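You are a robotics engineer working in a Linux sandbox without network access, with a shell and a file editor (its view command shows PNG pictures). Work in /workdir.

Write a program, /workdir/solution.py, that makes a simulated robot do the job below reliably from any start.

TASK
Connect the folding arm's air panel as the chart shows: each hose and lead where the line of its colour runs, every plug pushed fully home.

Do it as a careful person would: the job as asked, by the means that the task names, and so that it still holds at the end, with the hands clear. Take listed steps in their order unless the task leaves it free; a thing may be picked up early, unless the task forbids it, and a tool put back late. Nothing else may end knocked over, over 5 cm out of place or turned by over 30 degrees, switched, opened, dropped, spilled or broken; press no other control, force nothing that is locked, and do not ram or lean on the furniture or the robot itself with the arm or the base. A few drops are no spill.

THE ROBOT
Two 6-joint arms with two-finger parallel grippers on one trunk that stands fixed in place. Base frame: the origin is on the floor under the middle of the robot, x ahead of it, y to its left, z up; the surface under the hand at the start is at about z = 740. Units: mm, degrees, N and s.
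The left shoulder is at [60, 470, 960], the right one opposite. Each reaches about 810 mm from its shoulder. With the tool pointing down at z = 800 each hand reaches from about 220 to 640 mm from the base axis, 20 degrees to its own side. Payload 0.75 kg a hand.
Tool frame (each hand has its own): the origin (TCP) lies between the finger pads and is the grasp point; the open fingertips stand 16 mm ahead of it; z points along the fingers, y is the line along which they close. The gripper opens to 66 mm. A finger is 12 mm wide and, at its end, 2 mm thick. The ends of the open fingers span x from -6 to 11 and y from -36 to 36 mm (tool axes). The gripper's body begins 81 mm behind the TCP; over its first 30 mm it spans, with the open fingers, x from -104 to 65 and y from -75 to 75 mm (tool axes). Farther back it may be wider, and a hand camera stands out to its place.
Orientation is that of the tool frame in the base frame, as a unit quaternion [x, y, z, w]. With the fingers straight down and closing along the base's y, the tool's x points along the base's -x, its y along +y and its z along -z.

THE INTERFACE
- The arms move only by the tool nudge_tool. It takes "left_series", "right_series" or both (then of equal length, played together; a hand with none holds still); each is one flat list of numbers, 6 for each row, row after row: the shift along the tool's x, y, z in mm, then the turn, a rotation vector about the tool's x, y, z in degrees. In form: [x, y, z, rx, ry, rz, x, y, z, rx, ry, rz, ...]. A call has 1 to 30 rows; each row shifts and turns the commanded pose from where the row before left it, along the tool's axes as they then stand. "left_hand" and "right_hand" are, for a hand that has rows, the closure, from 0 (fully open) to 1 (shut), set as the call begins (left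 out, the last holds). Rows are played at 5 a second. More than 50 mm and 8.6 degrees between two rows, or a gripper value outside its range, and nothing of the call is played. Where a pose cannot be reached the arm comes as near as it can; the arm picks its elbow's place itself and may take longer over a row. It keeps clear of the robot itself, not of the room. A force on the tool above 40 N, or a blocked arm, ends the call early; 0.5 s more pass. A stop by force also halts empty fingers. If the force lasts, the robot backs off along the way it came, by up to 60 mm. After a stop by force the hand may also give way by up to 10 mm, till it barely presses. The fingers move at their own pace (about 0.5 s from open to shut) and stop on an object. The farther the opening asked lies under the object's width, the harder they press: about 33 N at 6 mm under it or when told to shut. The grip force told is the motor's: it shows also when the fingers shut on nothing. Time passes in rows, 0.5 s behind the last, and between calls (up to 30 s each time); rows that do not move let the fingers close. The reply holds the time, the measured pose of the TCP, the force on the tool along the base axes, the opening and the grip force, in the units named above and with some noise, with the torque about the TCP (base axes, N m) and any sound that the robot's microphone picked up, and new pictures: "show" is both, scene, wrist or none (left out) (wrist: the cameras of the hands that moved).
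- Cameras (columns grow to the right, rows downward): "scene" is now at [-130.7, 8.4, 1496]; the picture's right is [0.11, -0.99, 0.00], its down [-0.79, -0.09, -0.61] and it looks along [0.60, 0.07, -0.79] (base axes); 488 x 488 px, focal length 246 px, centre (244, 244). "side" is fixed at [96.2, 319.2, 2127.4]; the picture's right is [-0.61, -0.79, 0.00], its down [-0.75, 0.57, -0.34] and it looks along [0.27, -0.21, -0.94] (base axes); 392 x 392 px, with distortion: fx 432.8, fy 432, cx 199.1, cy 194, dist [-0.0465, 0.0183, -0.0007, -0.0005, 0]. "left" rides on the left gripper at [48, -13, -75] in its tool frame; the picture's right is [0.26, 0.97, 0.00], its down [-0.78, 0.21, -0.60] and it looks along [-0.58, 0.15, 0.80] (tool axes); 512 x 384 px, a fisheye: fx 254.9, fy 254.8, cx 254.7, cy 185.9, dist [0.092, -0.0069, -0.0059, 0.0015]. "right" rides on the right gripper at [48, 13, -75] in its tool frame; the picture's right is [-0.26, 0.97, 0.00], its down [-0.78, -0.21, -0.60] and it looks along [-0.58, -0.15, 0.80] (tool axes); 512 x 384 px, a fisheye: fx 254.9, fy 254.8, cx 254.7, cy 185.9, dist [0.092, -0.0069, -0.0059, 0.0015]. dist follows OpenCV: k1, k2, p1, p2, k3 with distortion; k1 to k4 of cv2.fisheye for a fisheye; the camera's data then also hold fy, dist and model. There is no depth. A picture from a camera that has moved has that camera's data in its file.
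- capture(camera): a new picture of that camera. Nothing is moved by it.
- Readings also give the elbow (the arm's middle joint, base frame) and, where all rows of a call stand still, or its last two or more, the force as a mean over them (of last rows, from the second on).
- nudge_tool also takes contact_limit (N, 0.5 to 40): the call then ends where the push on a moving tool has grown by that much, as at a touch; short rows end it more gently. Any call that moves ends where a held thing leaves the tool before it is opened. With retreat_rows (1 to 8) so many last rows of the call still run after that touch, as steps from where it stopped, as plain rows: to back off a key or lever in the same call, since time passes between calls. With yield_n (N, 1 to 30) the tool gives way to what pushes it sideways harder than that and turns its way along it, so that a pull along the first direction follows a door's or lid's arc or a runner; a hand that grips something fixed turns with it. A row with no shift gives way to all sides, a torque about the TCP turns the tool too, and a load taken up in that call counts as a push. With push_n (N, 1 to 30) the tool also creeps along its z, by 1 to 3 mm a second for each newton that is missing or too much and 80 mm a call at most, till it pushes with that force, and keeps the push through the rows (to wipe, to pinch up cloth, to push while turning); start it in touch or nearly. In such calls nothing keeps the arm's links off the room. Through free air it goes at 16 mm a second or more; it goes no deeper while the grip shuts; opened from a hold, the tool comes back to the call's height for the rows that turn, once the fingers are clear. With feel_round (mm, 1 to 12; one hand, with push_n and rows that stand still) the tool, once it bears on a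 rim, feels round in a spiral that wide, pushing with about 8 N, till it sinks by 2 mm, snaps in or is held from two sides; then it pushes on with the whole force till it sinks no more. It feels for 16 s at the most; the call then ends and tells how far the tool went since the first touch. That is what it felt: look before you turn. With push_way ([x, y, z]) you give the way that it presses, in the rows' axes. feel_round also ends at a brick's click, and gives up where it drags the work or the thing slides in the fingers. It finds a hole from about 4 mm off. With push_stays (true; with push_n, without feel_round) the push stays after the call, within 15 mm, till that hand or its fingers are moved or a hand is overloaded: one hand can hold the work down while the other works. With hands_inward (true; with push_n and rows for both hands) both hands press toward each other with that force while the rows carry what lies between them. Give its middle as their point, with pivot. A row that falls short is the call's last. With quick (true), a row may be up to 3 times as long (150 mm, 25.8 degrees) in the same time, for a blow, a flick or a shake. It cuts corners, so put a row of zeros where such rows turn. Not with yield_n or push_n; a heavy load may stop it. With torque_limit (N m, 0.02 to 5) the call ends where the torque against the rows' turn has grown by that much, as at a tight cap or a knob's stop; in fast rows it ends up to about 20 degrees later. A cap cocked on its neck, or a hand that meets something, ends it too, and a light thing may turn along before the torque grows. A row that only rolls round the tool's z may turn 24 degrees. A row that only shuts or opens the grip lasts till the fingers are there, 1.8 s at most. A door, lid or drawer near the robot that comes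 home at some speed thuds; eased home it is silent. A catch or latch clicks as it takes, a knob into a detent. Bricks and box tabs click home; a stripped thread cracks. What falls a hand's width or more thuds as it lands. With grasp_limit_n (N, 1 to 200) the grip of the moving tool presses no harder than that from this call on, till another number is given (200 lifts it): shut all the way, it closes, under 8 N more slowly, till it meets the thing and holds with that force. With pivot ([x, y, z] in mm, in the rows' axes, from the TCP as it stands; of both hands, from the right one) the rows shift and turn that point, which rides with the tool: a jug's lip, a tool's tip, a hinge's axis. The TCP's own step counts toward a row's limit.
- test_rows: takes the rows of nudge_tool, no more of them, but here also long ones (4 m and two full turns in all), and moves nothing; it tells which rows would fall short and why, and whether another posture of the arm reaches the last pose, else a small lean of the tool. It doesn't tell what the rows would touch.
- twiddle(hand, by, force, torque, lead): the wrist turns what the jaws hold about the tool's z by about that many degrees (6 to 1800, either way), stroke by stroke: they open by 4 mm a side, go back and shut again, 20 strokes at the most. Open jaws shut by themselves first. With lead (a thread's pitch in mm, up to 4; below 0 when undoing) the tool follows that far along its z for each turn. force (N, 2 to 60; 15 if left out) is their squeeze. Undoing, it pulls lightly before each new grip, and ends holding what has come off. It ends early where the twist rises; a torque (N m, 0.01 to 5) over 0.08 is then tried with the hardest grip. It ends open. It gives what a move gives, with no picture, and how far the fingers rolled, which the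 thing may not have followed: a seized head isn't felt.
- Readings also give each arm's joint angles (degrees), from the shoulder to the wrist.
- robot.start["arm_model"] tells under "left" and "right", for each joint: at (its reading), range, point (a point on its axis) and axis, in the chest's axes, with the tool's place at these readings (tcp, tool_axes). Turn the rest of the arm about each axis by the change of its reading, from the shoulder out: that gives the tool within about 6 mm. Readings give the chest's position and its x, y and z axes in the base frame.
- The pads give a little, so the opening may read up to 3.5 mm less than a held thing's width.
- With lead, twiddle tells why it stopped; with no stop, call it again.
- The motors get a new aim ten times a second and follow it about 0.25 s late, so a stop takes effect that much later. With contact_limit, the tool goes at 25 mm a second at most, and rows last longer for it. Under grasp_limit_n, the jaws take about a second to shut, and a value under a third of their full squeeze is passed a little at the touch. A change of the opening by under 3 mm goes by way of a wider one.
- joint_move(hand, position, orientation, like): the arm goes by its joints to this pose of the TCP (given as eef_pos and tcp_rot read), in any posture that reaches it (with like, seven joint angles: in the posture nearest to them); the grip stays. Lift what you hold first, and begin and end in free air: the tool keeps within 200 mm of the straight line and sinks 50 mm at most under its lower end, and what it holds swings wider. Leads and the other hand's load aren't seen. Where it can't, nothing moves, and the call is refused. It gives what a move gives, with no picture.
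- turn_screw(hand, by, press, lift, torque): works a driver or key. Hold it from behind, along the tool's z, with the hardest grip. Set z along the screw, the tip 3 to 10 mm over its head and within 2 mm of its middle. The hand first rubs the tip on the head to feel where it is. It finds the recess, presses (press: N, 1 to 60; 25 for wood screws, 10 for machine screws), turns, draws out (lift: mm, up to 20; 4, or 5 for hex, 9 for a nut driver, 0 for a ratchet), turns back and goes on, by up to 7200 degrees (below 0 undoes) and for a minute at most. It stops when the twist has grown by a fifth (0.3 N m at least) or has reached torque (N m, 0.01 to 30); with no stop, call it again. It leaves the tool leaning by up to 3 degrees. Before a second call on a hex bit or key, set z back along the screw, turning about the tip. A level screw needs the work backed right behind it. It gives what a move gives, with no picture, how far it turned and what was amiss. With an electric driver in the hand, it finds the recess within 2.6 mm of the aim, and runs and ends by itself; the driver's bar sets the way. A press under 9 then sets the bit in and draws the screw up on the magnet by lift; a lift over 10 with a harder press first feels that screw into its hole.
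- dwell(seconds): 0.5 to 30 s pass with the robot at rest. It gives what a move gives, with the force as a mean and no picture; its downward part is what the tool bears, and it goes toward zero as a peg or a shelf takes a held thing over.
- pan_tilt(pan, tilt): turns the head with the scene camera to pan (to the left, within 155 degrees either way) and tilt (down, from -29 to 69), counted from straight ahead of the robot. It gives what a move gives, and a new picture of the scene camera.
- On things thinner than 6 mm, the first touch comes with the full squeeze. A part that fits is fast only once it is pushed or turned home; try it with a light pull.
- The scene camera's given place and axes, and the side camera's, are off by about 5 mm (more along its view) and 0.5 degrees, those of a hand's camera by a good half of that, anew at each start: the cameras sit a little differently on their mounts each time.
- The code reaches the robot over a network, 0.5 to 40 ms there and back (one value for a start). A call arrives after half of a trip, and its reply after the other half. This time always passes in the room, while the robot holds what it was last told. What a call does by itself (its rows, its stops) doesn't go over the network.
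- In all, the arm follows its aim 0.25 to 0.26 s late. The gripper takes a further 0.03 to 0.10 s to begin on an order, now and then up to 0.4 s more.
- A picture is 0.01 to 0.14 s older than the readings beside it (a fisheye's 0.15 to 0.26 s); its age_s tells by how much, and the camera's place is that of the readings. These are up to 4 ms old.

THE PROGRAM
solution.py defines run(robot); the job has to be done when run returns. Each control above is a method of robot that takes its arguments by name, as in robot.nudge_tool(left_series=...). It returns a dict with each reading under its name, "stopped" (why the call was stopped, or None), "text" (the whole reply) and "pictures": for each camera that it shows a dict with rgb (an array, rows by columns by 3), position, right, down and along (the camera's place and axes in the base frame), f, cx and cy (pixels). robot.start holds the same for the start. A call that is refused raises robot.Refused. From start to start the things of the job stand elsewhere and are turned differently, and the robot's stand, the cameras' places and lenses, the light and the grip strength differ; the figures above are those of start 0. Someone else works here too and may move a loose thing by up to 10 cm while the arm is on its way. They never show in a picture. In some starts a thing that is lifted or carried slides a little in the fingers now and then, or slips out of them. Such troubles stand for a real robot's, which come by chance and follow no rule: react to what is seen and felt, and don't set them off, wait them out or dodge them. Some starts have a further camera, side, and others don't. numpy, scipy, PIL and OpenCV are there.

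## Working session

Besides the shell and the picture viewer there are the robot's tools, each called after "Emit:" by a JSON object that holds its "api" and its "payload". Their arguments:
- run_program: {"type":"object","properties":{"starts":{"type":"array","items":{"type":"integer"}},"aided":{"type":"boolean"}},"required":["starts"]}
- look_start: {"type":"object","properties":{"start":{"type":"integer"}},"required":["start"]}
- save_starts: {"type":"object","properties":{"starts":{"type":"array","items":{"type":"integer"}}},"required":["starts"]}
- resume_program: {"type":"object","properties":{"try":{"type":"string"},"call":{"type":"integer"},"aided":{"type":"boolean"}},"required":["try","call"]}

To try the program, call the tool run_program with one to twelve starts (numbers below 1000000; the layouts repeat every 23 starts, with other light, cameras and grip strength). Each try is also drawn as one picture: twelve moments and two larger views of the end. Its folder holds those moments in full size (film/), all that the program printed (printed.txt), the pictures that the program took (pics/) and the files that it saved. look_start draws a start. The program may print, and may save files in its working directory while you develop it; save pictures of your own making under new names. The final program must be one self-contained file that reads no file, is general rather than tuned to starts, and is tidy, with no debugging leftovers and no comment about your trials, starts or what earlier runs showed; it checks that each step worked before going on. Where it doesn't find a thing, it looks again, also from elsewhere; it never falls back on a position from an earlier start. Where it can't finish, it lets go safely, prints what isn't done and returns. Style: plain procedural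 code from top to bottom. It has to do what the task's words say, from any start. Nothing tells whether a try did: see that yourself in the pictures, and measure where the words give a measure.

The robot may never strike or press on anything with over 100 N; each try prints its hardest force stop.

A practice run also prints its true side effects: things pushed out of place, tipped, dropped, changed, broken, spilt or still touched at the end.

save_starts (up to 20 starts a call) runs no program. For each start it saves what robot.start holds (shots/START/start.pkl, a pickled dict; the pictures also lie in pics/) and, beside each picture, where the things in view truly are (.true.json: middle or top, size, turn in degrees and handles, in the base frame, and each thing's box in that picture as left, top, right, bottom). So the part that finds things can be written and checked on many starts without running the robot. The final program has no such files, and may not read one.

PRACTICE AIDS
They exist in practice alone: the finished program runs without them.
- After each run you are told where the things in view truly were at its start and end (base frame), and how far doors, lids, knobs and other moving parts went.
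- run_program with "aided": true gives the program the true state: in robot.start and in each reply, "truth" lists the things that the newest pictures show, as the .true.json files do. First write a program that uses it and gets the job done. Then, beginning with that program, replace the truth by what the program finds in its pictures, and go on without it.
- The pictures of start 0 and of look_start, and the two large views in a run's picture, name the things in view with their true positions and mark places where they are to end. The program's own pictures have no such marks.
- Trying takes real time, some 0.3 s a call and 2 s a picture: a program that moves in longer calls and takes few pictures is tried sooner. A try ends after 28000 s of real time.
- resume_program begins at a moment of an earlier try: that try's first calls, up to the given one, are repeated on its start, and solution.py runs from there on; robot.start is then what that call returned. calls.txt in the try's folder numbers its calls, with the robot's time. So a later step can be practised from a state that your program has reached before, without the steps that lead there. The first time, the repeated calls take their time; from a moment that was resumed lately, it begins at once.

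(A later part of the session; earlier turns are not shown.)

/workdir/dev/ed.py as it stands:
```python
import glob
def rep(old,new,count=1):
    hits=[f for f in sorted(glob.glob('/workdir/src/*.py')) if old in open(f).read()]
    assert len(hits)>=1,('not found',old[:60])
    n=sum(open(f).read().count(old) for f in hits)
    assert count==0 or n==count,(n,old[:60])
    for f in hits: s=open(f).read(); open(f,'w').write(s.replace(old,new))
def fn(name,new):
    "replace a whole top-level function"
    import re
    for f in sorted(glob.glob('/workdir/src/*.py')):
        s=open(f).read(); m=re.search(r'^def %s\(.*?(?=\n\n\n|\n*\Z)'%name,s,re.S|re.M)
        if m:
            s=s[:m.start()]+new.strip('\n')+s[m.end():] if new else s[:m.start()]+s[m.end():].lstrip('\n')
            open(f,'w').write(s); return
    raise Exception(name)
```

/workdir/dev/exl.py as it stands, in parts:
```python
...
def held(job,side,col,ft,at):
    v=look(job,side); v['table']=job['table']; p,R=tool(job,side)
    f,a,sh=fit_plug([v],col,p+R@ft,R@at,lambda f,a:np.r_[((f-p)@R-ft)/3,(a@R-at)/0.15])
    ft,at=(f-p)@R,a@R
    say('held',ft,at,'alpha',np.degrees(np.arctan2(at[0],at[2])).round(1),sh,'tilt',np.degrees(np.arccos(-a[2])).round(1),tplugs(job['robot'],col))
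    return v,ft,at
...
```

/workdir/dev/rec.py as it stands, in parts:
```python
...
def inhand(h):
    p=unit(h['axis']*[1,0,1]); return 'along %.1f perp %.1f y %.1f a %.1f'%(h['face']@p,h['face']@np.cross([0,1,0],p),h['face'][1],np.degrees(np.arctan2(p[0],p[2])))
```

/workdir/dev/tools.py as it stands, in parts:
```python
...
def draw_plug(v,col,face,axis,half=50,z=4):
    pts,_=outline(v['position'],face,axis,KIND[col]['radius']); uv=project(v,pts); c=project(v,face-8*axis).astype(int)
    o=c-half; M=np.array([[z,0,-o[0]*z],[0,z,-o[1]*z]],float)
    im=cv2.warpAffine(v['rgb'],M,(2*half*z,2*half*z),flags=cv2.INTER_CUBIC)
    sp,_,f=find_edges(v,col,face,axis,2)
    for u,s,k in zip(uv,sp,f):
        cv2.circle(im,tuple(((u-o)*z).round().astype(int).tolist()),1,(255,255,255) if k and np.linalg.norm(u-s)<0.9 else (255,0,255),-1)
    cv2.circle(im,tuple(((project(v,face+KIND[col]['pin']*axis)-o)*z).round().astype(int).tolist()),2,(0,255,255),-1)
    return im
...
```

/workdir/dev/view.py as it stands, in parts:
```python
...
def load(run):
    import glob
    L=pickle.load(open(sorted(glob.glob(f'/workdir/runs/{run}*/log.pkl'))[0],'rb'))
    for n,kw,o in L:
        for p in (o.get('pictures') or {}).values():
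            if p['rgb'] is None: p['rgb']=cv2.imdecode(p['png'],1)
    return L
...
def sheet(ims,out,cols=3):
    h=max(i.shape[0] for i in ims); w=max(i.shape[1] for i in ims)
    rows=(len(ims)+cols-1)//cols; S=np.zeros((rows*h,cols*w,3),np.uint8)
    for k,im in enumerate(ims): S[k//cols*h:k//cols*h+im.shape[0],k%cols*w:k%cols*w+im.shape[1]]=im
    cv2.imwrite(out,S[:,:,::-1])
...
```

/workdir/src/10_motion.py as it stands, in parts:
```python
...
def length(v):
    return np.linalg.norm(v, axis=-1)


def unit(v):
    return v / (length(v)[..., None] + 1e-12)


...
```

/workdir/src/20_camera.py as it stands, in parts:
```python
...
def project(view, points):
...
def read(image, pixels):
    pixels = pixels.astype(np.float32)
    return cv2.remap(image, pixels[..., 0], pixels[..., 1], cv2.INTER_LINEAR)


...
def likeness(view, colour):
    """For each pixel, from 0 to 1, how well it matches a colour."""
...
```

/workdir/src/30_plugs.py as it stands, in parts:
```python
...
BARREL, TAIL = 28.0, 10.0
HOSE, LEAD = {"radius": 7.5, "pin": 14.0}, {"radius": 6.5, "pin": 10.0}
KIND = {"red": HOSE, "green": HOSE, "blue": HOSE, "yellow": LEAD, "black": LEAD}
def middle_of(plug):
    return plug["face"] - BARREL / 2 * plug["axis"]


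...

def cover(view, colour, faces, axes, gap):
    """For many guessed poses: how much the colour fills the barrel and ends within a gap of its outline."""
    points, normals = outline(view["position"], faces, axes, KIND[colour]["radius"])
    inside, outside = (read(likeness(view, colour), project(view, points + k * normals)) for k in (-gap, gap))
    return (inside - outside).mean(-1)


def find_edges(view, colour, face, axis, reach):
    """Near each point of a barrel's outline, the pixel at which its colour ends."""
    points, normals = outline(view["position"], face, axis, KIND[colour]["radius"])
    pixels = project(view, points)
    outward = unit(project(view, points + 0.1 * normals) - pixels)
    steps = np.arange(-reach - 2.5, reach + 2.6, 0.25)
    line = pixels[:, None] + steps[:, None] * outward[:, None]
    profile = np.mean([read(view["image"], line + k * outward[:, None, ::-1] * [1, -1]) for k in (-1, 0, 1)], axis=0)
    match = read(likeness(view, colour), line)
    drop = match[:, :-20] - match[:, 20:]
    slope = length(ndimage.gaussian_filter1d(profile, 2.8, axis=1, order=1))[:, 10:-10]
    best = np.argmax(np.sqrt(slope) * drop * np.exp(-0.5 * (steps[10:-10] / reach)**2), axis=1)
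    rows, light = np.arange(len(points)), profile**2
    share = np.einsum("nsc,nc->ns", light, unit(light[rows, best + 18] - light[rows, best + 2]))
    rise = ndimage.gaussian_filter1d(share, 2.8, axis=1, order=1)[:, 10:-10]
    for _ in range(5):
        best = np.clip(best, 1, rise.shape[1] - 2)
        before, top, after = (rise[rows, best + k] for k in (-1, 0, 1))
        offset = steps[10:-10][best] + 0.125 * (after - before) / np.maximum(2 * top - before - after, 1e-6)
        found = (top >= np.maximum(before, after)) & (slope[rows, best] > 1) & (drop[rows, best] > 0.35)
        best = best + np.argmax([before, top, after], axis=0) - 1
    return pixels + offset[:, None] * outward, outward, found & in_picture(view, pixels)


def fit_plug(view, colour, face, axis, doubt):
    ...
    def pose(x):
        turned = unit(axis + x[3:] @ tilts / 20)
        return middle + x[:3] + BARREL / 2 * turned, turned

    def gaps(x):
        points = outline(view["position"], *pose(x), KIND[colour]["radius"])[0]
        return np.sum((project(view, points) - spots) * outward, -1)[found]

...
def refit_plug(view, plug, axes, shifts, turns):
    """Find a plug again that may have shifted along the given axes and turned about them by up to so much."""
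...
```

View /workdir/v/s.png

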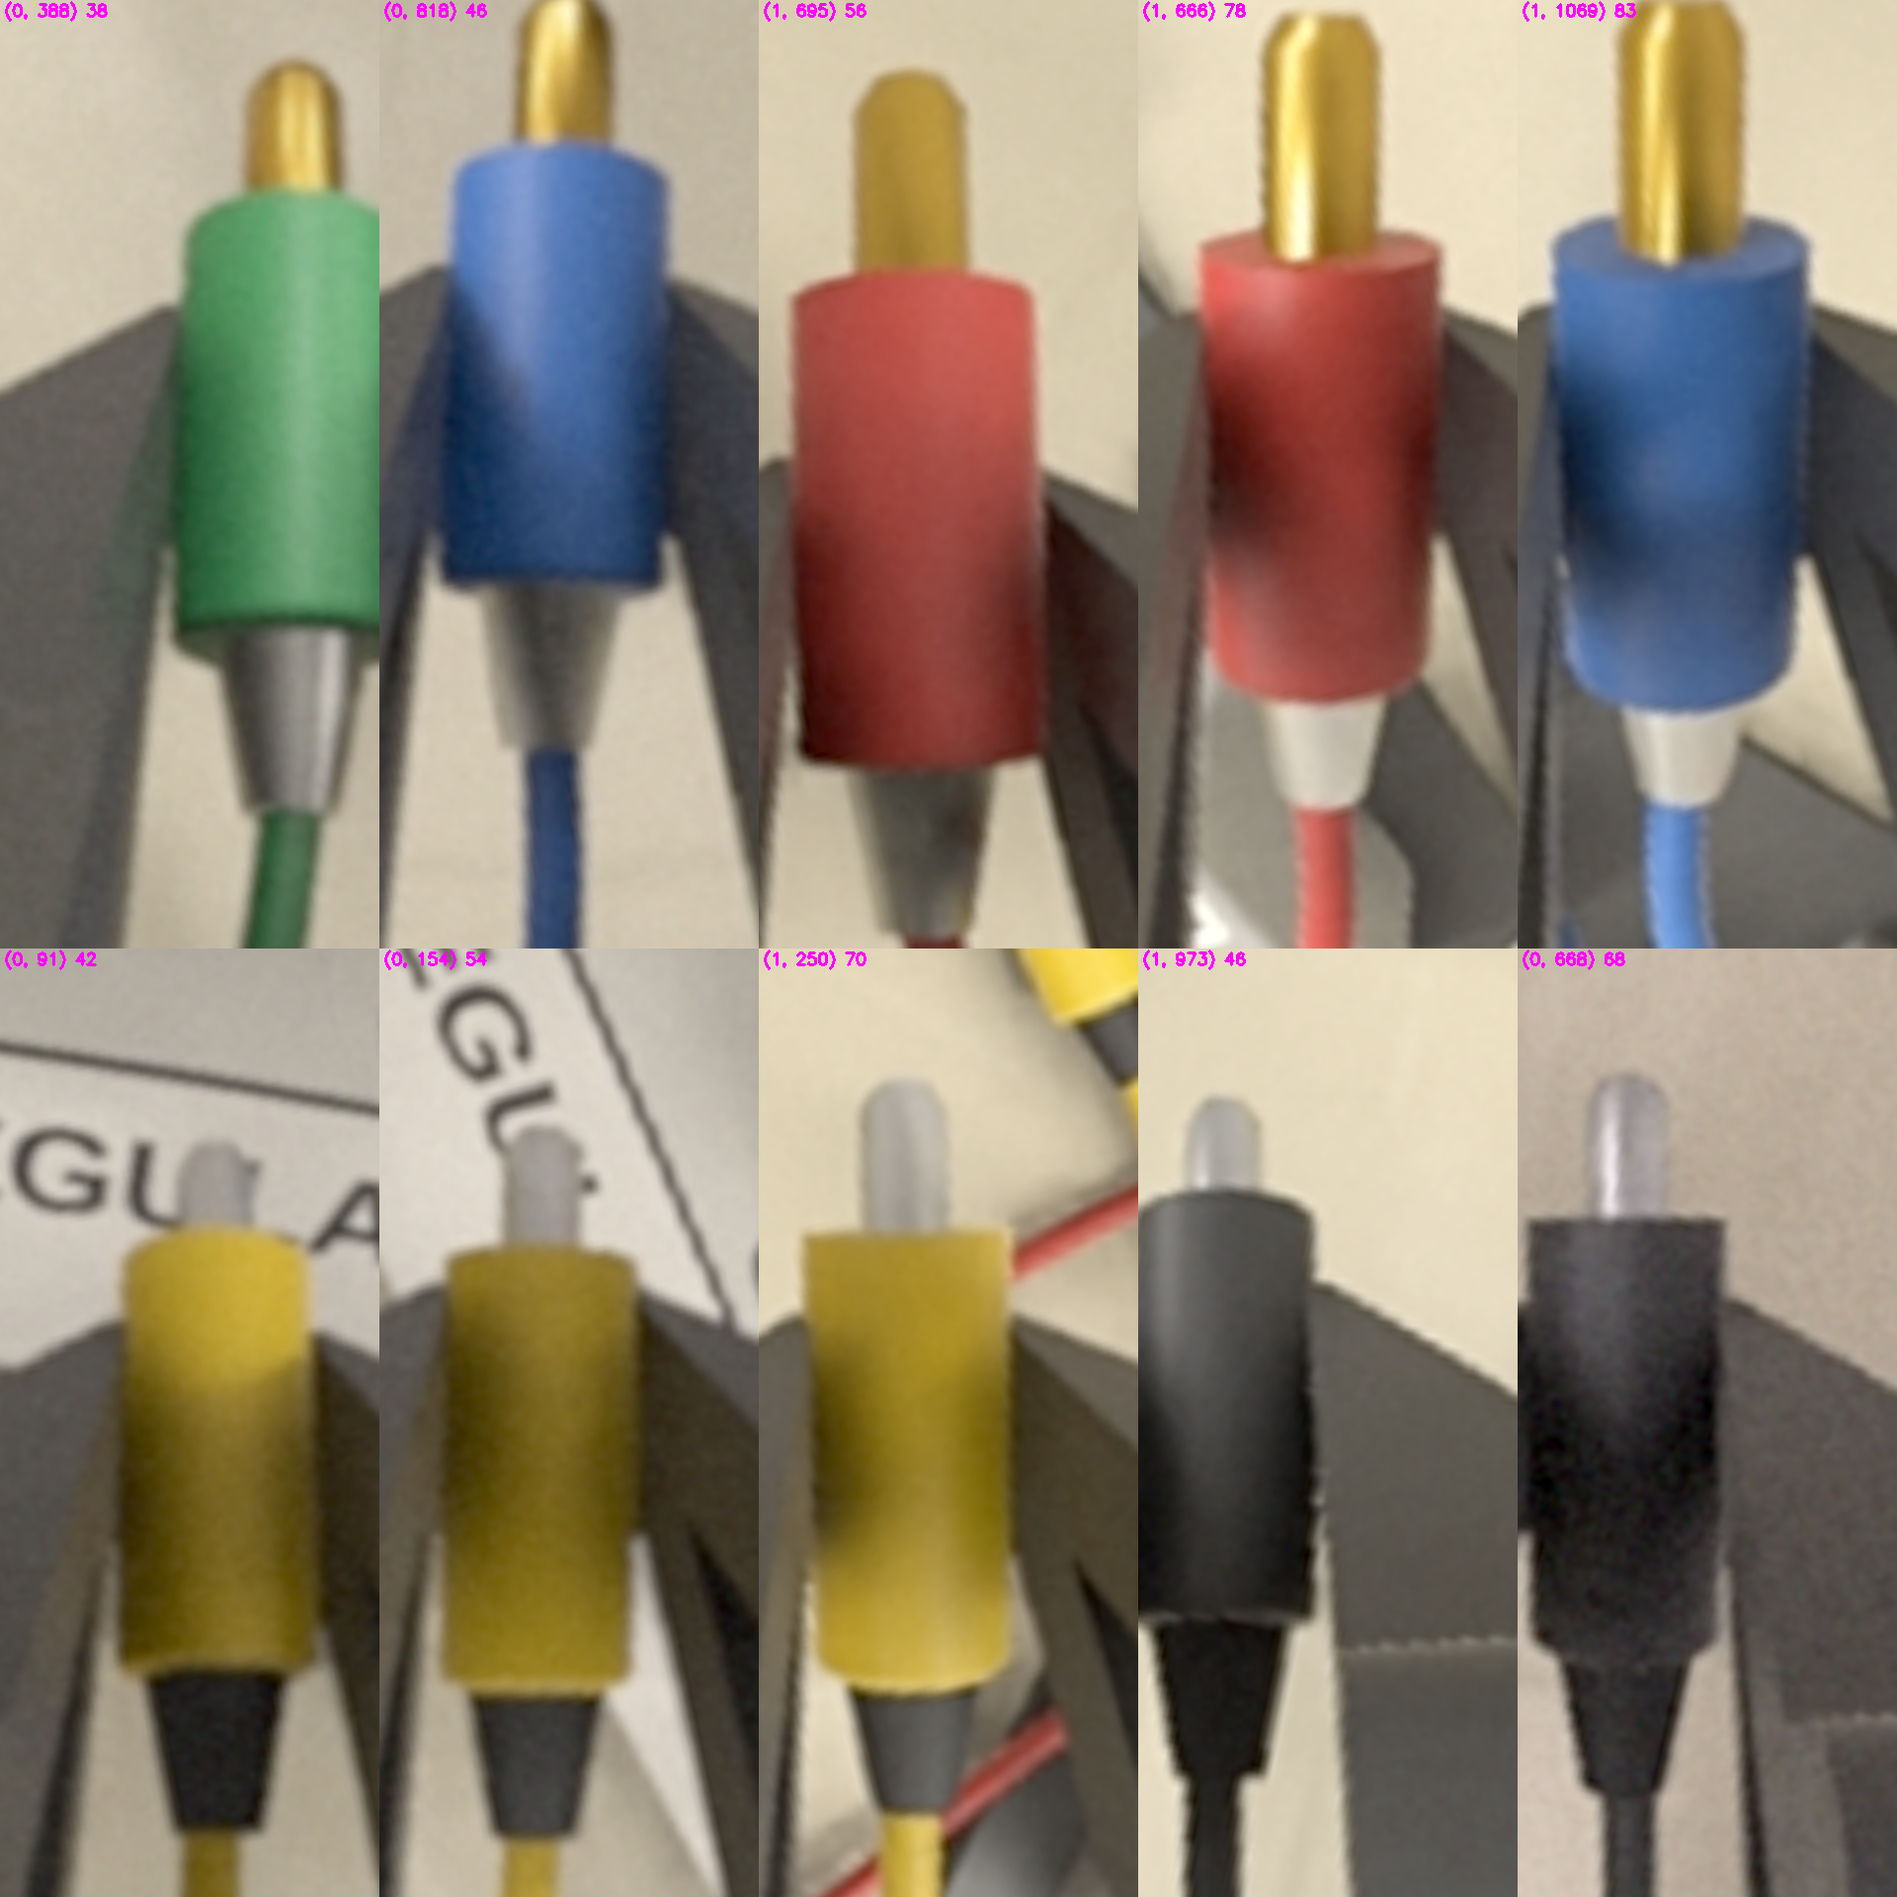

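```bash
cd /workdir; cp -r src old/v4; cat dev/t9.py; cd dev; cat > e.py <<'E'
from ed import *
rep('''HOSE, LEAD = {"radius": 7.5, "pin": 14.0}, {"radius": 6.5, "pin": 10.0}''',
'''HOSE = {"radius": 7.5, "pin": 14.0, "tip": 2.1, "collar": 4.5, "neck": 2.6, "seen": 7.4, "back": 27.8, "pinl": 14.0, "end": 38.0}
LEAD = {"radius": 6.5, "pin": 10.0, "tip": 1.5, "collar": 4.0, "neck": 2.4, "seen": 6.4, "back": 27.8, "pinl": 10.0, "end": 38.0}
ON_BARREL = 40''')
fn('outline','''
def outline(eye, face, axis, kind):
    """Points on the outline of plugs as seen from a place, and the outward direction at each. The first lie on the
    barrel, the others on the tail and the tip of the pin."""
    face, axis = face[..., None, :], axis[..., None, :]
    height = np.sum((eye - face) * axis, -1, keepdims=True)
    toward = eye - face - height * axis
    distance, toward = length(toward)[..., None], unit(toward)
    across = np.cross(axis, toward)

    def flanks(places, radii):
        cos = np.minimum(np.tile(radii, 2)[:, None] / distance, 0.9)
        normals = cos * toward + np.repeat([-1, 1], len(places))[:, None] * np.sqrt(1 - cos**2) * across
        return face + np.tile(places, 2)[:, None] * axis + np.tile(radii, 2)[:, None] * normals, normals

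    def rim(place, radius, way, angles):
        angles = np.radians(np.r_[angles, np.negative(angles)])[:, None]
        far_side = np.clip(way * (height - place) / distance / 0.03, -1, 1)
        points = face + place * axis + radius * (np.sin(angles) * across - far_side * np.cos(angles) * toward)
        sight_line = unit(points - eye)
        return points, way * unit(axis - np.sum(axis * sight_line, -1, keepdims=True) * sight_line)

    radius, shares = kind["seen"], np.array([0.25, 0.5, 0.75])
    parts = (flanks(-np.linspace(2, BARREL - 2, 12), np.full(12, radius)), rim(0, radius, 1, [12, 36, 46, 56]),
             rim(-kind["back"], radius, -1, [42, 47, 52, 57]),
             flanks(-BARREL - TAIL * shares, kind["collar"] + shares * (kind["neck"] - kind["collar"])),
             rim(-kind["end"], kind["neck"], -1, [10, 25]), rim(kind["pinl"], kind["tip"], 1, [5, 20, 35]))
    return (np.concatenate(part, -2) for part in zip(*parts))
''')
fn('cover','''
def cover(view, colour, faces, axes, gap):
    """For many guessed poses: how much the colour fills the barrel and ends within a gap of its outline."""
    points, normals = (part[:, :ON_BARREL] for part in outline(view["position"], faces, axes, KIND[colour]))
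    inside, outside = (read(likeness(view, colour), project(view, points + k * normals)) for k in (-gap, gap))
    return (inside - outside).mean(-1)
''')
rep('''points, normals = outline(view["position"], face, axis, KIND[colour]["radius"])''','''points, normals = outline(view["position"], face, axis, KIND[colour])''')
rep('''    drop = match[:, :-20] - match[:, 20:]
''','''    drop = match[:, :-20] - match[:, 20:]
    drop[ON_BARREL:] = 1
''')
rep('''points = outline(view["position"], *pose(x), KIND[colour]["radius"])[0]''','''points, _ = outline(view["position"], *pose(x), KIND[colour])''')
E
python3 e.py; sed -i "s/KIND\[col\]\['radius'\]); uv/KIND[col]); uv/" tools.py
cat > t22.py <<'E'
# calibrate the plug's shape: residuals per group with alpha fixed at truth
from tools import *
D=pickle.load(open('/workdir/v/held.pkl','rb'))
G={'flank':slice(0,24),'front':slice(24,32),'rear':slice(32,40),'tailside':slice(40,46),'tailend':slice(46,50),'tip':slice(50,56)}
def prep(d):
    v=dict(d['view']); v['image']=np.float32(v['rgb']); return v
def ax_of(a): return np.array([np.sin(np.radians(a)),0,np.cos(np.radians(a))])
if __name__=='__main__':
  for kind in (HOSE,LEAD):
    R=[]
    for d in D:
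        if KIND[d['colour']] is not kind or d['tilt']<40 or d['alphas'][0]>95: continue
        v=prep(d); a=ax_of(d['alphas'][0]); own=np.array([np.cross([0,1,0],a),[0,1,0],a]).T
        p={'colour':d['colour'],'axis':a,'face':d['centre']*[1,0,1]+(12 if kind is HOSE else 14)*a}
        f=refit_plug(v,p,own,np.array([4,3,5]),np.array([4,0.5,1]))
        pts,_=outline(v['position'],f['face'],f['axis'],kind); sp,out,found=find_edges(v,d['colour'],f['face'],f['axis'],2)
        g=np.where(found,np.sum((sp-project(v,pts))*out,-1),np.nan)
        import warnings; warnings.simplefilter('ignore')
        r=[np.nanmedian(g[s]) for s in G.values()]+list((f['face']-p['face'])@own)
        R.append(r); print(d['id'][1:],d['colour'][:3],d['alphas'][0],np.array(r).round(2),round(f['share'],2))
    print('median',np.nanmedian(R,0),'sd',np.nanstd(R,0))
E
python3 t22.py
```

```text
from tools import *
import json,time
T=0;ims=[];stat={c:[0,0,0] for c in KIND}
PY={0:-35,20:-35,15:-178,21:-178,22:-178}
for k in range(40):
    S=pickle.load(open(f'/workdir/shots/{k}/start.pkl','rb'))
    job={'panel':np.array([455,PY.get(k%23,-80),0.]),'home':[],'chart':[(240,500,-100,400,1010,.45)]}
    for side in SIGN:
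        v=view_of(S['pictures'][side]); v['table']=table_colour(v,None)
        v=true_view(side,v,read_joints(S,side),np.array([0,0,0,0,1.5,0]),np.zeros(6))
        tr=[t for t in json.load(open(f'/workdir/shots/{k}/pics/000_{side}.true.json'))['things'] if 'plug' in t['name']]
        im=v['rgb'].copy(); flag=False
        for col in KIND:
            t0=time.time(); P=find_plugs(v,col,loose_places(job,col)); T+=time.time()-t0
            mine=[t for t in tr if t['name'].startswith(col)]; used=set()
            for p in P:
                u=project(v,middle_of(p)); hit=[n for n,t in enumerate(mine) if 'box' in t and t['box'][0]-6<u[0]<t['box'][2]+6 and t['box'][1]-6<u[1]<t['box'][3]+6]
                used|=set(hit); good=bool(hit) and p['axis'][1]*np.sign(60-middle_of(p)[1])>0
                stat[col][0 if good else 1]+=1; flag|=not good
                cv2.arrowedLine(im,tuple(u.astype(int).tolist()),tuple(project(v,p['face']+25*p['axis']).astype(int).tolist()),(0,255,255) if good else (255,0,255),1+(not good))
            for n,t in enumerate(mine):
                if n not in used and 'box' in t:
                    stat[col][2]+=1; b=t['box']; cv2.rectangle(im,(b[0]-2,b[1]-2),(b[2]+2,b[3]+2),(255,0,0),1)
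        if flag: ims.append(tag(im,f'{k}{side[0]}'))
print(stat,T/400,len(ims)); sheet(ims[:9],'/workdir/v/s.png',3)
(0, 303) gre 45.5 [ 0.02 -0.14  0.24  0.34 -0.41  0.09  3.43  0.18 -3.77] 0.88
(0, 359) gre 84.5 [-0.15 -0.22 -0.13  0.57  0.88  0.17 -0.98 -0.18  7.48] 0.68
(0, 379) gre 77.0 [ 0.18  0.06 -0.77 -0.08  0.55 -0.54 -0.22 -0.27  7.18] 0.48
(0, 388) gre 37.75 [ 0.28 -0.18   nan  0.96 -0.33  0.14 -0.47 -0.18  5.12] 0.52
(0, 440) red 85.75 [ 0.14  0.03 -0.41 -0.11  0.5  -0.03  1.8   0.46  3.5 ] 0.73
(0, 449) red 44.25 [ 0.13 -0.14 -0.01  0.78  0.07  0.01  3.48 -0.71 -5.54] 0.82
(0, 474) red 78.25 [ 0.27  0.14 -0.23  0.18  0.3  -0.14  1.53  0.04 -0.01] 0.64
(0, 508) red 86.25 [ 0.12 -0.03 -0.43  0.38  0.57 -0.02  1.58 -0.69 -1.29] 0.66
(0, 526) red 45.25 [-0.2  -0.17  0.06  0.51  0.04  0.46  3.32 -0.14 -4.41] 0.79
(0, 585) red 46.0 [-0.04 -0.18 -0.18  0.75  0.21  0.16  3.4  -0.93 -4.93] 0.77
(0, 776) blu 44.75 [ 0.27 -0.07 -0.03  0.89 -0.24  0.12  1.   -0.72  4.78] 0.62
(0, 818) blu 46.5 [ 0.07 -0.04 -0.    0.71 -0.11  0.22  0.88  0.45  7.98] 0.62
(1, 437) gre 45.0 [ 0.03 -0.16 -0.54 -0.84  0.    0.13 -1.69 -0.93  2.11] 0.77
(1, 470) gre 50.0 [-0.13  0.01  0.12  0.56 -0.15  0.56 -1.88  0.37  7.56] 0.82
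(1, 542) red 86.25 [ 0.37 -0.07 -0.5   1.05  0.56 -0.14  1.34 -0.66  4.4 ] 0.68
(1, 551) red 62.75 [-0.09  0.04 -0.11  0.76  0.5  -0.03  2.35  0.46 -2.07] 0.84
(1, 609) red 45.75 [-0.03  0.06 -0.01  0.73 -0.01 -0.02  1.71  0.7  -2.4 ] 0.8
(1, 666) red 77.5 [-0.03 -0.03 -0.13  0.09  0.47 -0.02  1.59 -0.94  3.47] 0.86
(1, 686) red 71.5 [ 0.09 -0.11 -0.96  0.58  0.03  0.01  1.77  0.31 -0.24] 0.66
(1, 695) red 55.5 [ 0.07 -0.1   0.03  0.56 -0.26  0.09  2.87  0.52 -1.86] 0.86
(1, 753) red 85.0 [ 0.27 -0.22 -0.33  0.76  1.06  0.04  1.41  0.37 -0.6 ] 0.68
(1, 771) red 59.0 [ 0.12 -0.06 -0.13  0.85  0.14 -0.    3.45  0.41 -1.05] 0.84
(1, 831) red 46.25 [-0.16 -0.02 -0.05  0.95  0.05 -0.06  2.6   0.49 -1.45] 0.8
(1, 852) red 5.25 [ 0.15   nan -0.06 -0.24  1.74  0.02  8.23 -0.22 -9.45] 0.21
(1, 858) red 91.5 [ 0.18 -0.16 -0.2   0.14  1.31 -0.01  1.48 -0.38  3.35] 0.66
(1, 864) red 92.25 [ 0.15  0.03 -0.34  0.13  0.74 -0.06  1.54 -0.43  2.89] 0.71
(1, 870) red 92.25 [ 0.1   0.06 -0.28  0.35  0.72 -0.02  1.9  -0.46  2.78] 0.73
(1, 891) red 48.0 [-0.05  0.09  0.03  0.99  0.03 -0.04  2.85  1.05 -1.46] 0.82
(1, 1044) blu 44.75 [ 0.24 -0.12  0.06  0.87 -0.2   0.09  2.05  0.01 -0.2 ] 0.7
(1, 1069) blu 83.25 [ 0.38  0.05 -0.27  0.76  1.01 -0.29  1.77 -0.25  3.89] 0.77
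(1, 1078) blu 46.25 [-0.03  0.08 -0.42  0.79  0.02 -0.05  2.69  0.79 -3.15] 0.73
(2, 205) gre 45.0 [-0.    0.01  0.25  0.74 -0.47 -0.06 -0.49  0.38  1.97] 0.84
(2, 233) gre 83.75 [ 0.28  0.04 -0.21  0.98  0.65 -0.72 -1.23 -0.87 -1.78] 0.66
(2, 253) gre 84.75 [ 0.02  0.   -0.11  0.45  1.18 -0.01  0.61  0.99  0.69] 0.62
(2, 273) gre 86.0 [ 0.03 -0.01 -0.07  1.28  1.14 -0.05  0.93  0.51 -1.26] 0.7
(2, 407) red 45.25 [ 0.06  0.03   nan  0.4   0.13 -0.46 -1.29  0.15 -2.72] 0.48
(2, 436) red 85.25 [ 0.2   0.06 -0.86  0.96  0.22 -0.39 -0.65  1.07  3.48] 0.8
(2, 445) red 38.75 [ 0.04 -0.06  0.01  1.01   nan  0.    0.92 -0.51  2.25] 0.77
(2, 577) blu 45.5 [ 0.17 -0.1    nan  1.12 -0.12  0.05 -0.25 -0.56 -2.47] 0.68
(2, 602) blu 85.0 [ 0.09 -0.05 -0.37  1.04  0.45 -0.01  0.35  0.86  2.23] 0.77
(2, 611) blu 46.75 [ 0.04 -0.07  0.33  0.9  -0.29  0.09  0.96  0.4   1.93] 0.77
median [ 0.09 -0.04 -0.13  0.74  0.18 -0.01  1.53  0.04 -0.01] sd [0.14 0.09 0.28 0.42 0.52 0.22 1.82 0.59 3.85]
(0, 56) yel 55.25 [-0.06 -0.09 -0.14  1.69  0.27   nan  1.73 -0.44 -1.05] 0.62
(0, 65) yel 44.75 [ 0.04  0.11 -0.39  0.95  0.32 -1.51  1.54 -0.2  -0.2 ] 0.41
(0, 91) yel 42.25 [-0.17  1.18  0.17  0.52 -0.02 -0.16  2.15 -0.59 -3.97] 0.5
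(0, 154) yel 54.5 [-0.2  -0.15 -0.34  0.5   0.26  0.23  3.4  -0.34 -3.59] 0.71
(0, 176) yel 63.0 [ 0.06  0.17  0.07  1.16  0.85 -1.68  3.19 -0.13 -2.13] 0.57
(0, 212) yel 60.75 [-0.1   0.24 -0.38  0.98  0.51 -1.39  3.08 -0.26 -1.73] 0.71
(0, 235) yel 63.5 [-0.    0.12 -0.26  1.26  0.8  -1.63  2.95 -0.32 -2.01] 0.64
(0, 258) yel 64.75 [ 0.14  0.09 -0.04  1.59  1.27 -1.38  2.45  0.06 -1.82] 0.57
(0, 280) yel 60.5 [ 0.09  0.1  -0.12  1.6   0.9  -1.4   2.34 -0.17 -2.8 ] 0.64
(0, 668) bla 67.75 [-0.01  0.17 -0.1   1.03  0.62   nan  4.35 -0.53 -0.37] 0.5
(0, 714) bla 45.75 [ 0.18  0.07  0.03  0.18 -0.05 -1.79  3.3  -0.1  -4.56] 0.39
(1, 56) yel 55.5 [ 0.03 -0.01 -0.14  1.26  0.19   nan  1.63  0.3  -1.38] 0.66
(1, 65) yel 45.25 [ 0.19  0.02  0.22  1.49 -0.19 -1.83  0.87  0.52 -1.78] 0.62
(1, 133) yel 48.75 [-0.37  0.19 -0.6   1.    0.18   nan  1.65  3.   -3.42] 0.21
(1, 192) yel 48.25 [-0.13  0.1  -0.24  1.85  0.11 -1.79  2.09  0.81 -2.3 ] 0.55
(1, 250) yel 70.0 [-0.03  0.18 -0.42  0.38  0.42 -1.27  0.73  1.14 -1.9 ] 0.55
(1, 262) yel 45.0 [-0.01  0.1   0.31  1.77 -0.2    nan  2.    1.   -1.49] 0.66
(1, 320) yel 55.0 [-0.08  0.06  0.35  1.46 -0.28   nan  2.71  0.71 -1.76] 0.75
(1, 381) yel 44.25 [-0.1   0.18  0.18  0.78 -0.12 -1.85  1.58  0.47 -2.9 ] 0.52
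(1, 973) bla 45.75 [ 0.12  0.09 -0.18  0.23  0.06 -1.83 -2.39 -1.45  1.06] 0.34
(2, 61) yel 50.75 [-0.22  0.06  0.42  1.33 -0.02   nan -0.31 -0.62 -3.32] 0.55
median [-0.01  0.1  -0.12  1.16  0.19 -1.57  2.09 -0.13 -1.9 ] sd [0.14 0.25 0.27 0.5  0.41 0.61 1.41 0.88 1.29]
```

```bash
cd /workdir/dev; cat > t23.py <<'E'
from t22 import *
keys=['tip','collar','neck','seen','back','pinl','end']
HOSE.update(collar=5.0,neck=2.7); LEAD.update(collar=4.7,neck=2.6,pinl=9.2)
for kind in (HOSE,LEAD):
  E=[d for d in D if KIND[d['colour']] is kind and d['tilt']>40 and 30<d['alphas'][0]<95]
  V=[prep(d) for d in E]; P=[]
  for d,v in zip(E,V):
        a=ax_of(d['alphas'][0]); own=np.array([np.cross([0,1,0],a),[0,1,0],a]).T
        p={'colour':d['colour'],'axis':a,'face':d['centre']*[1,0,1]+(12 if kind is HOSE else 14)*a}
        P.append(refit_plug(v,p,own,np.array([4,3,8]),np.array([4,0.5,1])))
  for it in range(3):
    ed=[find_edges(v,d['colour'],p['face'],p['axis'],2) for d,v,p in zip(E,V,P)]
    n=len(E); x0=np.r_[[kind[k] for k in keys],np.zeros(4*n)]
    def res(x):
        kd=dict(kind,**dict(zip(keys,x))); out=[(x[:7]-x0[:7])*[1,1,1,1,1,1,1]]
        for j,(v,p,(sp,o,f)) in enumerate(zip(V,P,ed)):
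            y=x[7+4*j:11+4*j]; pts,_=outline(v['position'],p['face']+y[:3],unit(p['axis']+[0,y[3]/30,0]),kd)
            out.append(np.sum((project(v,pts)-sp)*o,-1)*f)
        return np.concatenate(out)
    from scipy.sparse import lil_matrix
    sp=lil_matrix((7+56*n,7+4*n)); sp[:,:7]=1
    for j in range(n): sp[7+56*j:63+56*j,7+4*j:11+4*j]=1
    x=least_squares(res,x0,loss='cauchy',f_scale=0.3,jac_sparsity=sp,max_nfev=60).x
    kind.update(dict(zip(keys,x)))
    for j,p in enumerate(P): y=x[7+4*j:11+4*j]; p['face']=p['face']+y[:3]; p['axis']=unit(p['axis']+[0,y[3]/30,0])
    r=res(x)[7:].reshape(n,56); r[r==0]=np.nan
    print({k:round(kind[k],2) for k in keys}); print('  med',np.nanmedian(r,0).round(1)); print('  mad',np.nanmedian(np.abs(r-np.nanmedian(r,0)),0).round(2)) if it==2 else 0
  print([inhand(p)[:27] for d,p in zip(E,P) if d['tilt']==90 and abs(d['alphas'][0]-45)<2])
E
python3 t23.py 2>&1 | sed 's/np.float64//g'
```

```text
/workdir/dev/t23.py:27: RuntimeWarning: All-NaN slice encountered
  print({k:round(kind[k],2) for k in keys}); print('  med',np.nanmedian(r,0).round(1)); print('  mad',np.nanmedian(np.abs(r-np.nanmedian(r,0)),0).round(2)) if it==2 else 0
{'tip': (2.31), 'collar': (4.75), 'neck': (3.03), 'seen': (7.43), 'back': (27.72), 'pinl': (13.96), 'end': (37.98)}
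  med [-0.  -0.1  0.   0.1 -0.2 -0.1 -0.1 -0.   0.   0.2  0.2  0.1 -0.1 -0.  -0.1  0.  -0.1 -0.2 -0.2  0.  -0.1  0.1  0.   0.  -0.1 -0.  -0.1 -0.1 -0.   0.  -0.  -0.1  0.1
  0.1  0.1  0.1  0.2  0.1  0.1 -0.  -0.  -0.1  0.1 -0.   0.   0.1  0.1 -0.1  0.1 -0.1 -0.  -0.1 -0.2  0.  -0.  -0.1]
{'tip': (2.35), 'collar': (4.73), 'neck': (3.04), 'seen': (7.43), 'back': (27.7), 'pinl': (13.94), 'end': (37.97)}
  med [-0.  -0.1  0.   0.1 -0.3 -0.1 -0.   0.  -0.   0.2  0.2  0.1 -0.1 -0.1 -0.1  0.  -0.1 -0.2 -0.3  0.1 -0.   0.1  0.1  0.1 -0.1  0.  -0.  -0.1 -0.   0.   0.  -0.1  0.
 -0.   0.1  0.1  0.1  0.1 -0.  -0.  -0.  -0.1  0.2 -0.   0.1  0.1  0.  -0.1  0.  -0.   0.  -0.1 -0.1  0.   0.  -0. ]
{'tip': (2.33), 'collar': (4.72), 'neck': (3.04), 'seen': (7.43), 'back': (27.69), 'pinl': (13.94), 'end': (37.97)}
  med [-0.  -0.1  0.   0.1 -0.2 -0.1 -0.1 -0.  -0.   0.2  0.2  0.2 -0.1 -0.1 -0.1  0.  -0.1 -0.2 -0.3  0.  -0.1  0.1  0.1  0.1 -0.1  0.   0.  -0.1  0.   0.   0.  -0.   0.
  0.   0.   0.1  0.1  0.  -0.  -0.1 -0.  -0.1  0.2 -0.   0.   0.1  0.  -0.1  0.  -0.1  0.  -0.1 -0.   0.   0.  -0. ]
  mad [0.13 0.1  0.2  0.37 0.37 0.35 0.33 0.2  0.28 0.24 0.24 0.27 0.15 0.19 0.16 0.25 0.16 0.24 0.17 0.35 0.34 0.18 0.2  0.19 0.14 0.05 0.1  0.09 0.15 0.09 0.08 0.14 0.29
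 0.22 0.22 0.2  0.17 0.14 0.11 0.12 0.19 0.18 0.18 0.14 0.15 0.17 0.16 0.22 0.13 0.16 0.09 0.11 0.16 0.07 0.12 0.14]
['along 23.3 perp -2.7 y 0.1 ', 'along 23.3 perp -5.0 y -0.7', 'along 24.5 perp -5.2 y -0.9', 'along 24.4 perp -7.5 y -1.1', 'along 24.6 perp -3.6 y 0.7 ', 'along 25.0 perp -3.2 y 0.0 ', 'along 24.4 perp -5.4 y 0.4 ', 'along 25.5 perp -5.0 y -0.0']
{'tip': (1.14), 'collar': (4.82), 'neck': (3.03), 'seen': (6.41), 'back': (27.77), 'pinl': (9.27), 'end': (38.01)}
  med [-0.1  0.  -0.2 -0.1  0.1  0.1 -0.1 -0.1  0.2 -0.   0.2  0.3 -0.1 -0.1  0.1 -0.   0.3 -0.1  nan  0.3  0.3 -0.   0.1 -0.   0.1  0.  -0.1 -0.1  0.   0.1  0.1  0.1  0.3
 -0.1 -0.1  0.1  0.2 -0.1 -0.  -0.1  0.1 -0.   0.   0.  -0.   0.  -0.  -0.  -0.1 -0.1  0.  -0.  -0.   0.   0.1  0.1]
{'tip': (1.08), 'collar': (4.82), 'neck': (3.04), 'seen': (6.41), 'back': (27.75), 'pinl': (9.3), 'end': (38.0)}
  med [-0.1 -0.  -0.2 -0.1  0.   0.1 -0.2 -0.   0.2  0.2  0.2  0.1 -0.1 -0.   0.1  0.   0.3 -0.1  nan -0.1  0.3  0.1  0.1 -0.1 -0.   0.  -0.  -0.1  0.   0.  -0.   0.   0.1
 -0.2 -0.   0.   0.3 -0.1  0.  -0.   0.  -0.  -0.   0.  -0.   0.1  0.   0.  -0.  -0.  -0.  -0.  -0.   0.   0.   0. ]
{'tip': (1.03), 'collar': (4.82), 'neck': (3.04), 'seen': (6.41), 'back': (27.76), 'pinl': (9.33), 'end': (38.0)}
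  med [-0.1 -0.  -0.2 -0.1  0.1  0.1 -0.2 -0.1  0.2  0.2  0.2  0.1 -0.1 -0.   0.1 -0.   0.3 -0.1  nan  0.2  0.2  0.1  0.  -0.1 -0.   0.  -0.  -0.1  0.   0.  -0.   0.  -0.
 -0.2 -0.   0.   0.3 -0.1 -0.  -0.   0.  -0.   0.   0.   0.   0.1  0.   0.1  0.  -0.  -0.  -0.  -0.   0.   0.   0. ]
  mad [0.13 0.29 0.29 0.21 0.22 0.21 0.25 0.24 0.38 0.31 0.22 0.31 0.09 0.15 0.24 0.17 0.19 0.    nan 0.24 0.25 0.37 0.18 0.18 0.1  0.18 0.14 0.16 0.11 0.08 0.07 0.14 0.72
 0.48 0.27 0.28 0.37 0.43 0.28 0.1  0.11 0.06 0.09 0.1  0.11 0.08 0.14 0.1  0.21 0.19 0.11 0.1  0.13 0.08 0.11 0.13]
['along 22.4 perp -6.3 y -0.4', 'along 23.8 perp -3.9 y -0.2', 'along 26.7 perp -4.1 y 0.5 ', 'along 25.7 perp -4.3 y 1.0 ', 'along 24.5 perp -6.0 y 0.6 ', 'along 25.6 perp -8.1 y -1.4']
```

```bash
cd /workdir/dev; cat > e.py <<'E'
from ed import *
rep('''HOSE = {"radius": 7.5, "pin": 14.0, "tip": 2.1, "collar": 4.5, "neck": 2.6, "seen": 7.4, "back": 27.8, "pinl": 14.0, "end": 38.0}
LEAD = {"radius": 6.5, "pin": 10.0, "tip": 1.5, "collar": 4.0, "neck": 2.4, "seen": 6.4, "back": 27.8, "pinl": 10.0, "end": 38.0}
''','''HOSE, LEAD = {"radius": 7.42, "pin": 14.0, "tip": 2.3}, {"radius": 6.42, "pin": 9.3, "tip": 1.1}
''')
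rep('''    radius, shares = kind["seen"], np.array([0.25, 0.5, 0.75])
    parts = (flanks(-np.linspace(2, BARREL - 2, 12), np.full(12, radius)), rim(0, radius, 1, [12, 36, 46, 56]),
             rim(-kind["back"], radius, -1, [42, 47, 52, 57]),
             flanks(-BARREL - TAIL * shares, kind["collar"] + shares * (kind["neck"] - kind["collar"])),
             rim(-kind["end"], kind["neck"], -1, [10, 25]), rim(kind["pinl"], kind["tip"], 1, [5, 20, 35]))
''','''    radius, on_tail = kind["radius"], np.array([2.5, 5, 7.5])
    parts = (flanks(-np.linspace(2, BARREL - 2, 12), np.full(12, radius)), rim(0, radius, 1, [12, 36, 46, 56]),
             rim(0.25 - BARREL, radius, -1, [42, 47, 52, 57]), flanks(-BARREL - on_tail, 4.78 - 0.175 * on_tail),
             rim(-BARREL - TAIL, 3.0, -1, [10, 25]), rim(kind["pin"], kind["tip"], 1, [5, 20, 35]))
''')
E
python3 e.py
cat > t24.py <<'E'
from t22 import *
import time
def measure(v,p,spread):
    a0=np.degrees(np.arctan2(p['axis'][0],p['axis'][2])); fits=[]
    for da in ((0,) if spread<5 else (-10,0,10)):
        a=ax_of(a0+da); own=np.array([np.cross([0,1,0],a),[0,1,0],a]).T
        fits.append(refit_plug(v,dict(p,axis=a,face=middle_of(p)+14*a),own,np.array([4,3,8]),np.array([4,5.9,1])))
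    return fits
if __name__=='__main__':
  rng=np.random.default_rng(0); R={}
  for d in D:
    if not d['alphas']: continue
    al=[a for a in d['alphas'] if 30<a<95]
    if not al: continue
    if d['tilt']<40:
        if d['tilt']>2: continue
        al=[np.degrees(np.arctan2(-d['up'][0],-d['up'][2]))]
    v=prep(d); a=ax_of(al[0]+rng.uniform(-12,12)); kind=KIND[d['colour']]
    p={'colour':d['colour'],'axis':a,'face':d['centre']*[1,0,1]+(12 if kind is HOSE else 14)*a}
    t0=time.time(); F=measure(v,p,10); f=max(F,key=lambda f:f['share'])
    e=[np.degrees(np.arctan2(f['axis'][0],f['axis'][2]))-al[0] for f in F+[f]]
    R.setdefault((d['colour'],d['tilt']>40),[]).append(e[-1])
    if abs(e[-1])>3: print(d['id'][1:],d['colour'][:3],d['tilt'],round(al[0]),np.round(e,1),[round(f['share'],2) for f in F],'%.2f'%(time.time()-t0))
  for k,e in R.items(): print(k,len(e),np.median(e).round(1),np.percentile(np.abs(e),[50,80,100]).round(1))
E
python3 t24.py | sed 's/np.float64//g'
```

```text
(0, 56) yel 90 55 [-5.6 -5.4 -5.4 -5.6] [(0.8), (0.62), (0.43)] 0.28
(0, 67) yel 1 45 [-9.9  2.8  3.2  3.2] [(0.32), (0.41), (0.64)] 0.33
(0, 91) yel 87 42 [-0.   0.4 19.6 19.6] [(0.57), (0.48), (0.61)] 0.25
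(0, 95) yel 1 44 [-7.9 -7.4 10.6 10.6] [(0.41), (0.25), (0.59)] 0.28
(0, 100) yel 2 45 [-12.4   7.7  14.3   7.7] [(0.2), (0.48), (0.45)] 0.40
(0, 106) yel 1 45 [-18.6  -7.7  13.7  13.7] [(0.23), (0.18), (0.55)] 0.38
(0, 112) yel 2 45 [ 7.7 12.4 14.7 12.4] [(0.29), (0.48), (0.27)] 0.37
(0, 118) yel 1 45 [-17.3   8.2  12.4   8.2] [(0.12), (0.46), (0.38)] 0.35
(0, 124) yel 2 45 [-20.8 -19.7   6.2   6.2] [(0.25), (0.21), (0.38)] 0.35
(0, 154) yel 76 54 [6.4 7.5 7.4 7.5] [(0.66), (0.71), (0.48)] 0.32
(0, 451) red 1 44 [ 0.8  8.9 18.7  8.9] [(0.38), (0.45), (0.41)] 0.37
(0, 453) red 0 44 [8.4 9.  9.2 9. ] [(0.34), (0.43), (0.32)] 0.36
(0, 587) red 2 45 [-6.6  3.5  3.8  3.8] [(0.46), (0.38), (0.57)] 0.34
(0, 589) red 2 45 [4.  6.4 8.1 4. ] [(0.48), (0.45), (0.29)] 0.35
(0, 724) bla 2 45 [-7.8 -7.3 12.8 -7.8] [(0.52), (0.25), (0.45)] 0.25
(0, 818) blu 92 46 [-4.2 -3.9 -3.6 -3.9] [(0.25), (0.5), (0.38)] 0.24
(1, 70) yel 2 45 [-22.6  -4.2  -3.7  -3.7] [(0.23), (0.5), (0.59)] 0.31
(1, 231) yel 2 46 [ 2.   7.  21.7  7. ] [(0.59), (0.68), (0.43)] 0.31
(1, 271) yel 1 46 [ 4.   4.4 12.2  4. ] [(0.71), (0.62), (0.32)] 0.29
(1, 295) yel 2 45 [-7.8 -7.2  3.7  3.7] [(0.27), (0.41), (0.71)] 0.36
(1, 396) yel 1 46 [-3.3 -3.1  9.9 -3.3] [(0.64), (0.57), (0.39)] 0.31
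(1, 446) gre 1 45 [-13.4   2.9   3.5   3.5] [(0.43), (0.39), (0.73)] 0.30
(1, 479) gre 0 51 [ 5.9  6.2 30.2  5.9] [(0.66), (0.48), (0.43)] 0.28
(1, 613) red 1 45 [3.  3.4 4.  3.4] [(0.46), (0.66), (0.59)] 0.34
(1, 1081) blu 1 44 [-4.6  2.1  2.4 -4.6] [(0.66), (0.48), (0.36)] 0.36
(2, 61) yel 90 51 [-3.8 -3.4 -3.  -3.4] [(0.59), (0.66), (0.41)] 0.26
(2, 407) red 90 45 [-1.9 -1.6  9.3  9.3] [(0.39), (0.5), (0.54)] 0.27
(2, 409) red 1 45 [-19.1  -4.3   4.3   4.3] [(0.32), (0.45), (0.59)] 0.38
('yellow', True) 18 -0.5 [ 0.7  2.8 19.6]
('yellow', False) 25 0.5 [ 2.9  7.2 13.7]
('green', True) 10 -0.6 [0.7 1.5 1.9]
('green', False) 10 1.2 [1.2 2.5 5.9]
('red', True) 22 -0.2 [0.6 1.2 9.3]
('red', False) 11 3.4 [3.4 4.3 9. ]
('black', True) 3 -0.2 [0.2 0.5 0.7]
('black', False) 5 0.8 [1.6 3.5 7.8]
('blue', True) 8 -0.1 [0.3 0.6 3.9]
('blue', False) 8 1.0 [1.2 1.4 4.6]
```

```bash
cd /workdir/dev; cat > t25.py <<'E'
from t24 import *
ims=[]
for id in eval(sys.argv[1]):
    d=[d for d in D if d['id'][1:]==id][0]; v=prep(d)
    al=d['alphas'][0] if d['tilt']>40 else np.degrees(np.arctan2(-d['up'][0],-d['up'][2])); a=ax_of(al); kind=KIND[d['colour']]
    p={'colour':d['colour'],'axis':a,'face':d['centre']*[1,0,1]+(12 if kind is HOSE else 14)*a}
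    f=max(measure(v,p,10),key=lambda f:f['share'])
    print(id,al,inhand(f),f['share'],f['axis'])
    ims.append(tag(draw_plug(v,d['colour'],f['face'],f['axis'],half=85,z=3),id)[:,100:-100])
sheet(ims,'/workdir/v/s.png',6)
E
python3 t25.py "[(0,56),(0,91),(0,95),(0,154),(0,453),(0,818),(2,407),(1,479),(1,231),(0,724),(0,589),(1,1081)]"
```

```text
(0, 56) 55.25 along 21.8 perp -7.5 y -0.2 a 49.8 0.7321428571428571 [0.76 0.01 0.65]
(0, 91) 42.25 along 24.0 perp -5.8 y -1.0 a 42.3 0.6607142857142857 [ 0.67 -0.    0.74]
(0, 95) 44.31006699653441 along 24.1 perp -4.6 y 0.7 a 36.4 0.3392857142857143 [0.59 0.03 0.8 ]
(0, 154) 54.5 along 19.1 perp -8.1 y -0.2 a 61.7 0.75 [ 0.88 -0.    0.47]
(0, 453) 44.460109324432885 along 22.7 perp -5.2 y 0.1 a 45.2 0.5535714285714286 [ 0.71 -0.    0.7 ]
(0, 818) 46.5 along 25.7 perp -6.4 y 0.6 a 42.7 0.42857142857142855 [0.68 0.03 0.73]
(2, 407) 45.25 along 24.7 perp -7.2 y -0.2 a 54.1 0.5535714285714286 [0.81 0.01 0.59]
(1, 479) 51.02364563833518 along 20.1 perp -10.0 y 1.0 a 57.2 0.5892857142857143 [0.84 0.01 0.54]
(1, 231) 46.23023886368052 along 23.8 perp -7.8 y -0.4 a 48.3 0.6428571428571429 [0.75 0.01 0.66]
(0, 724) 45.143394007379186 along 25.1 perp -0.9 y -0.6 a 37.2 0.42857142857142855 [ 0.6  -0.01  0.8 ]
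(0, 589) 45.06168672145483 along 24.9 perp -6.9 y 0.3 a 49.2 0.5178571428571429 [ 0.76 -0.02  0.65]
(1, 1081) 44.412787732885505 along 24.4 perp -4.2 y -0.9 a 46.3 0.7142857142857143 [ 0.72 -0.    0.69]
```

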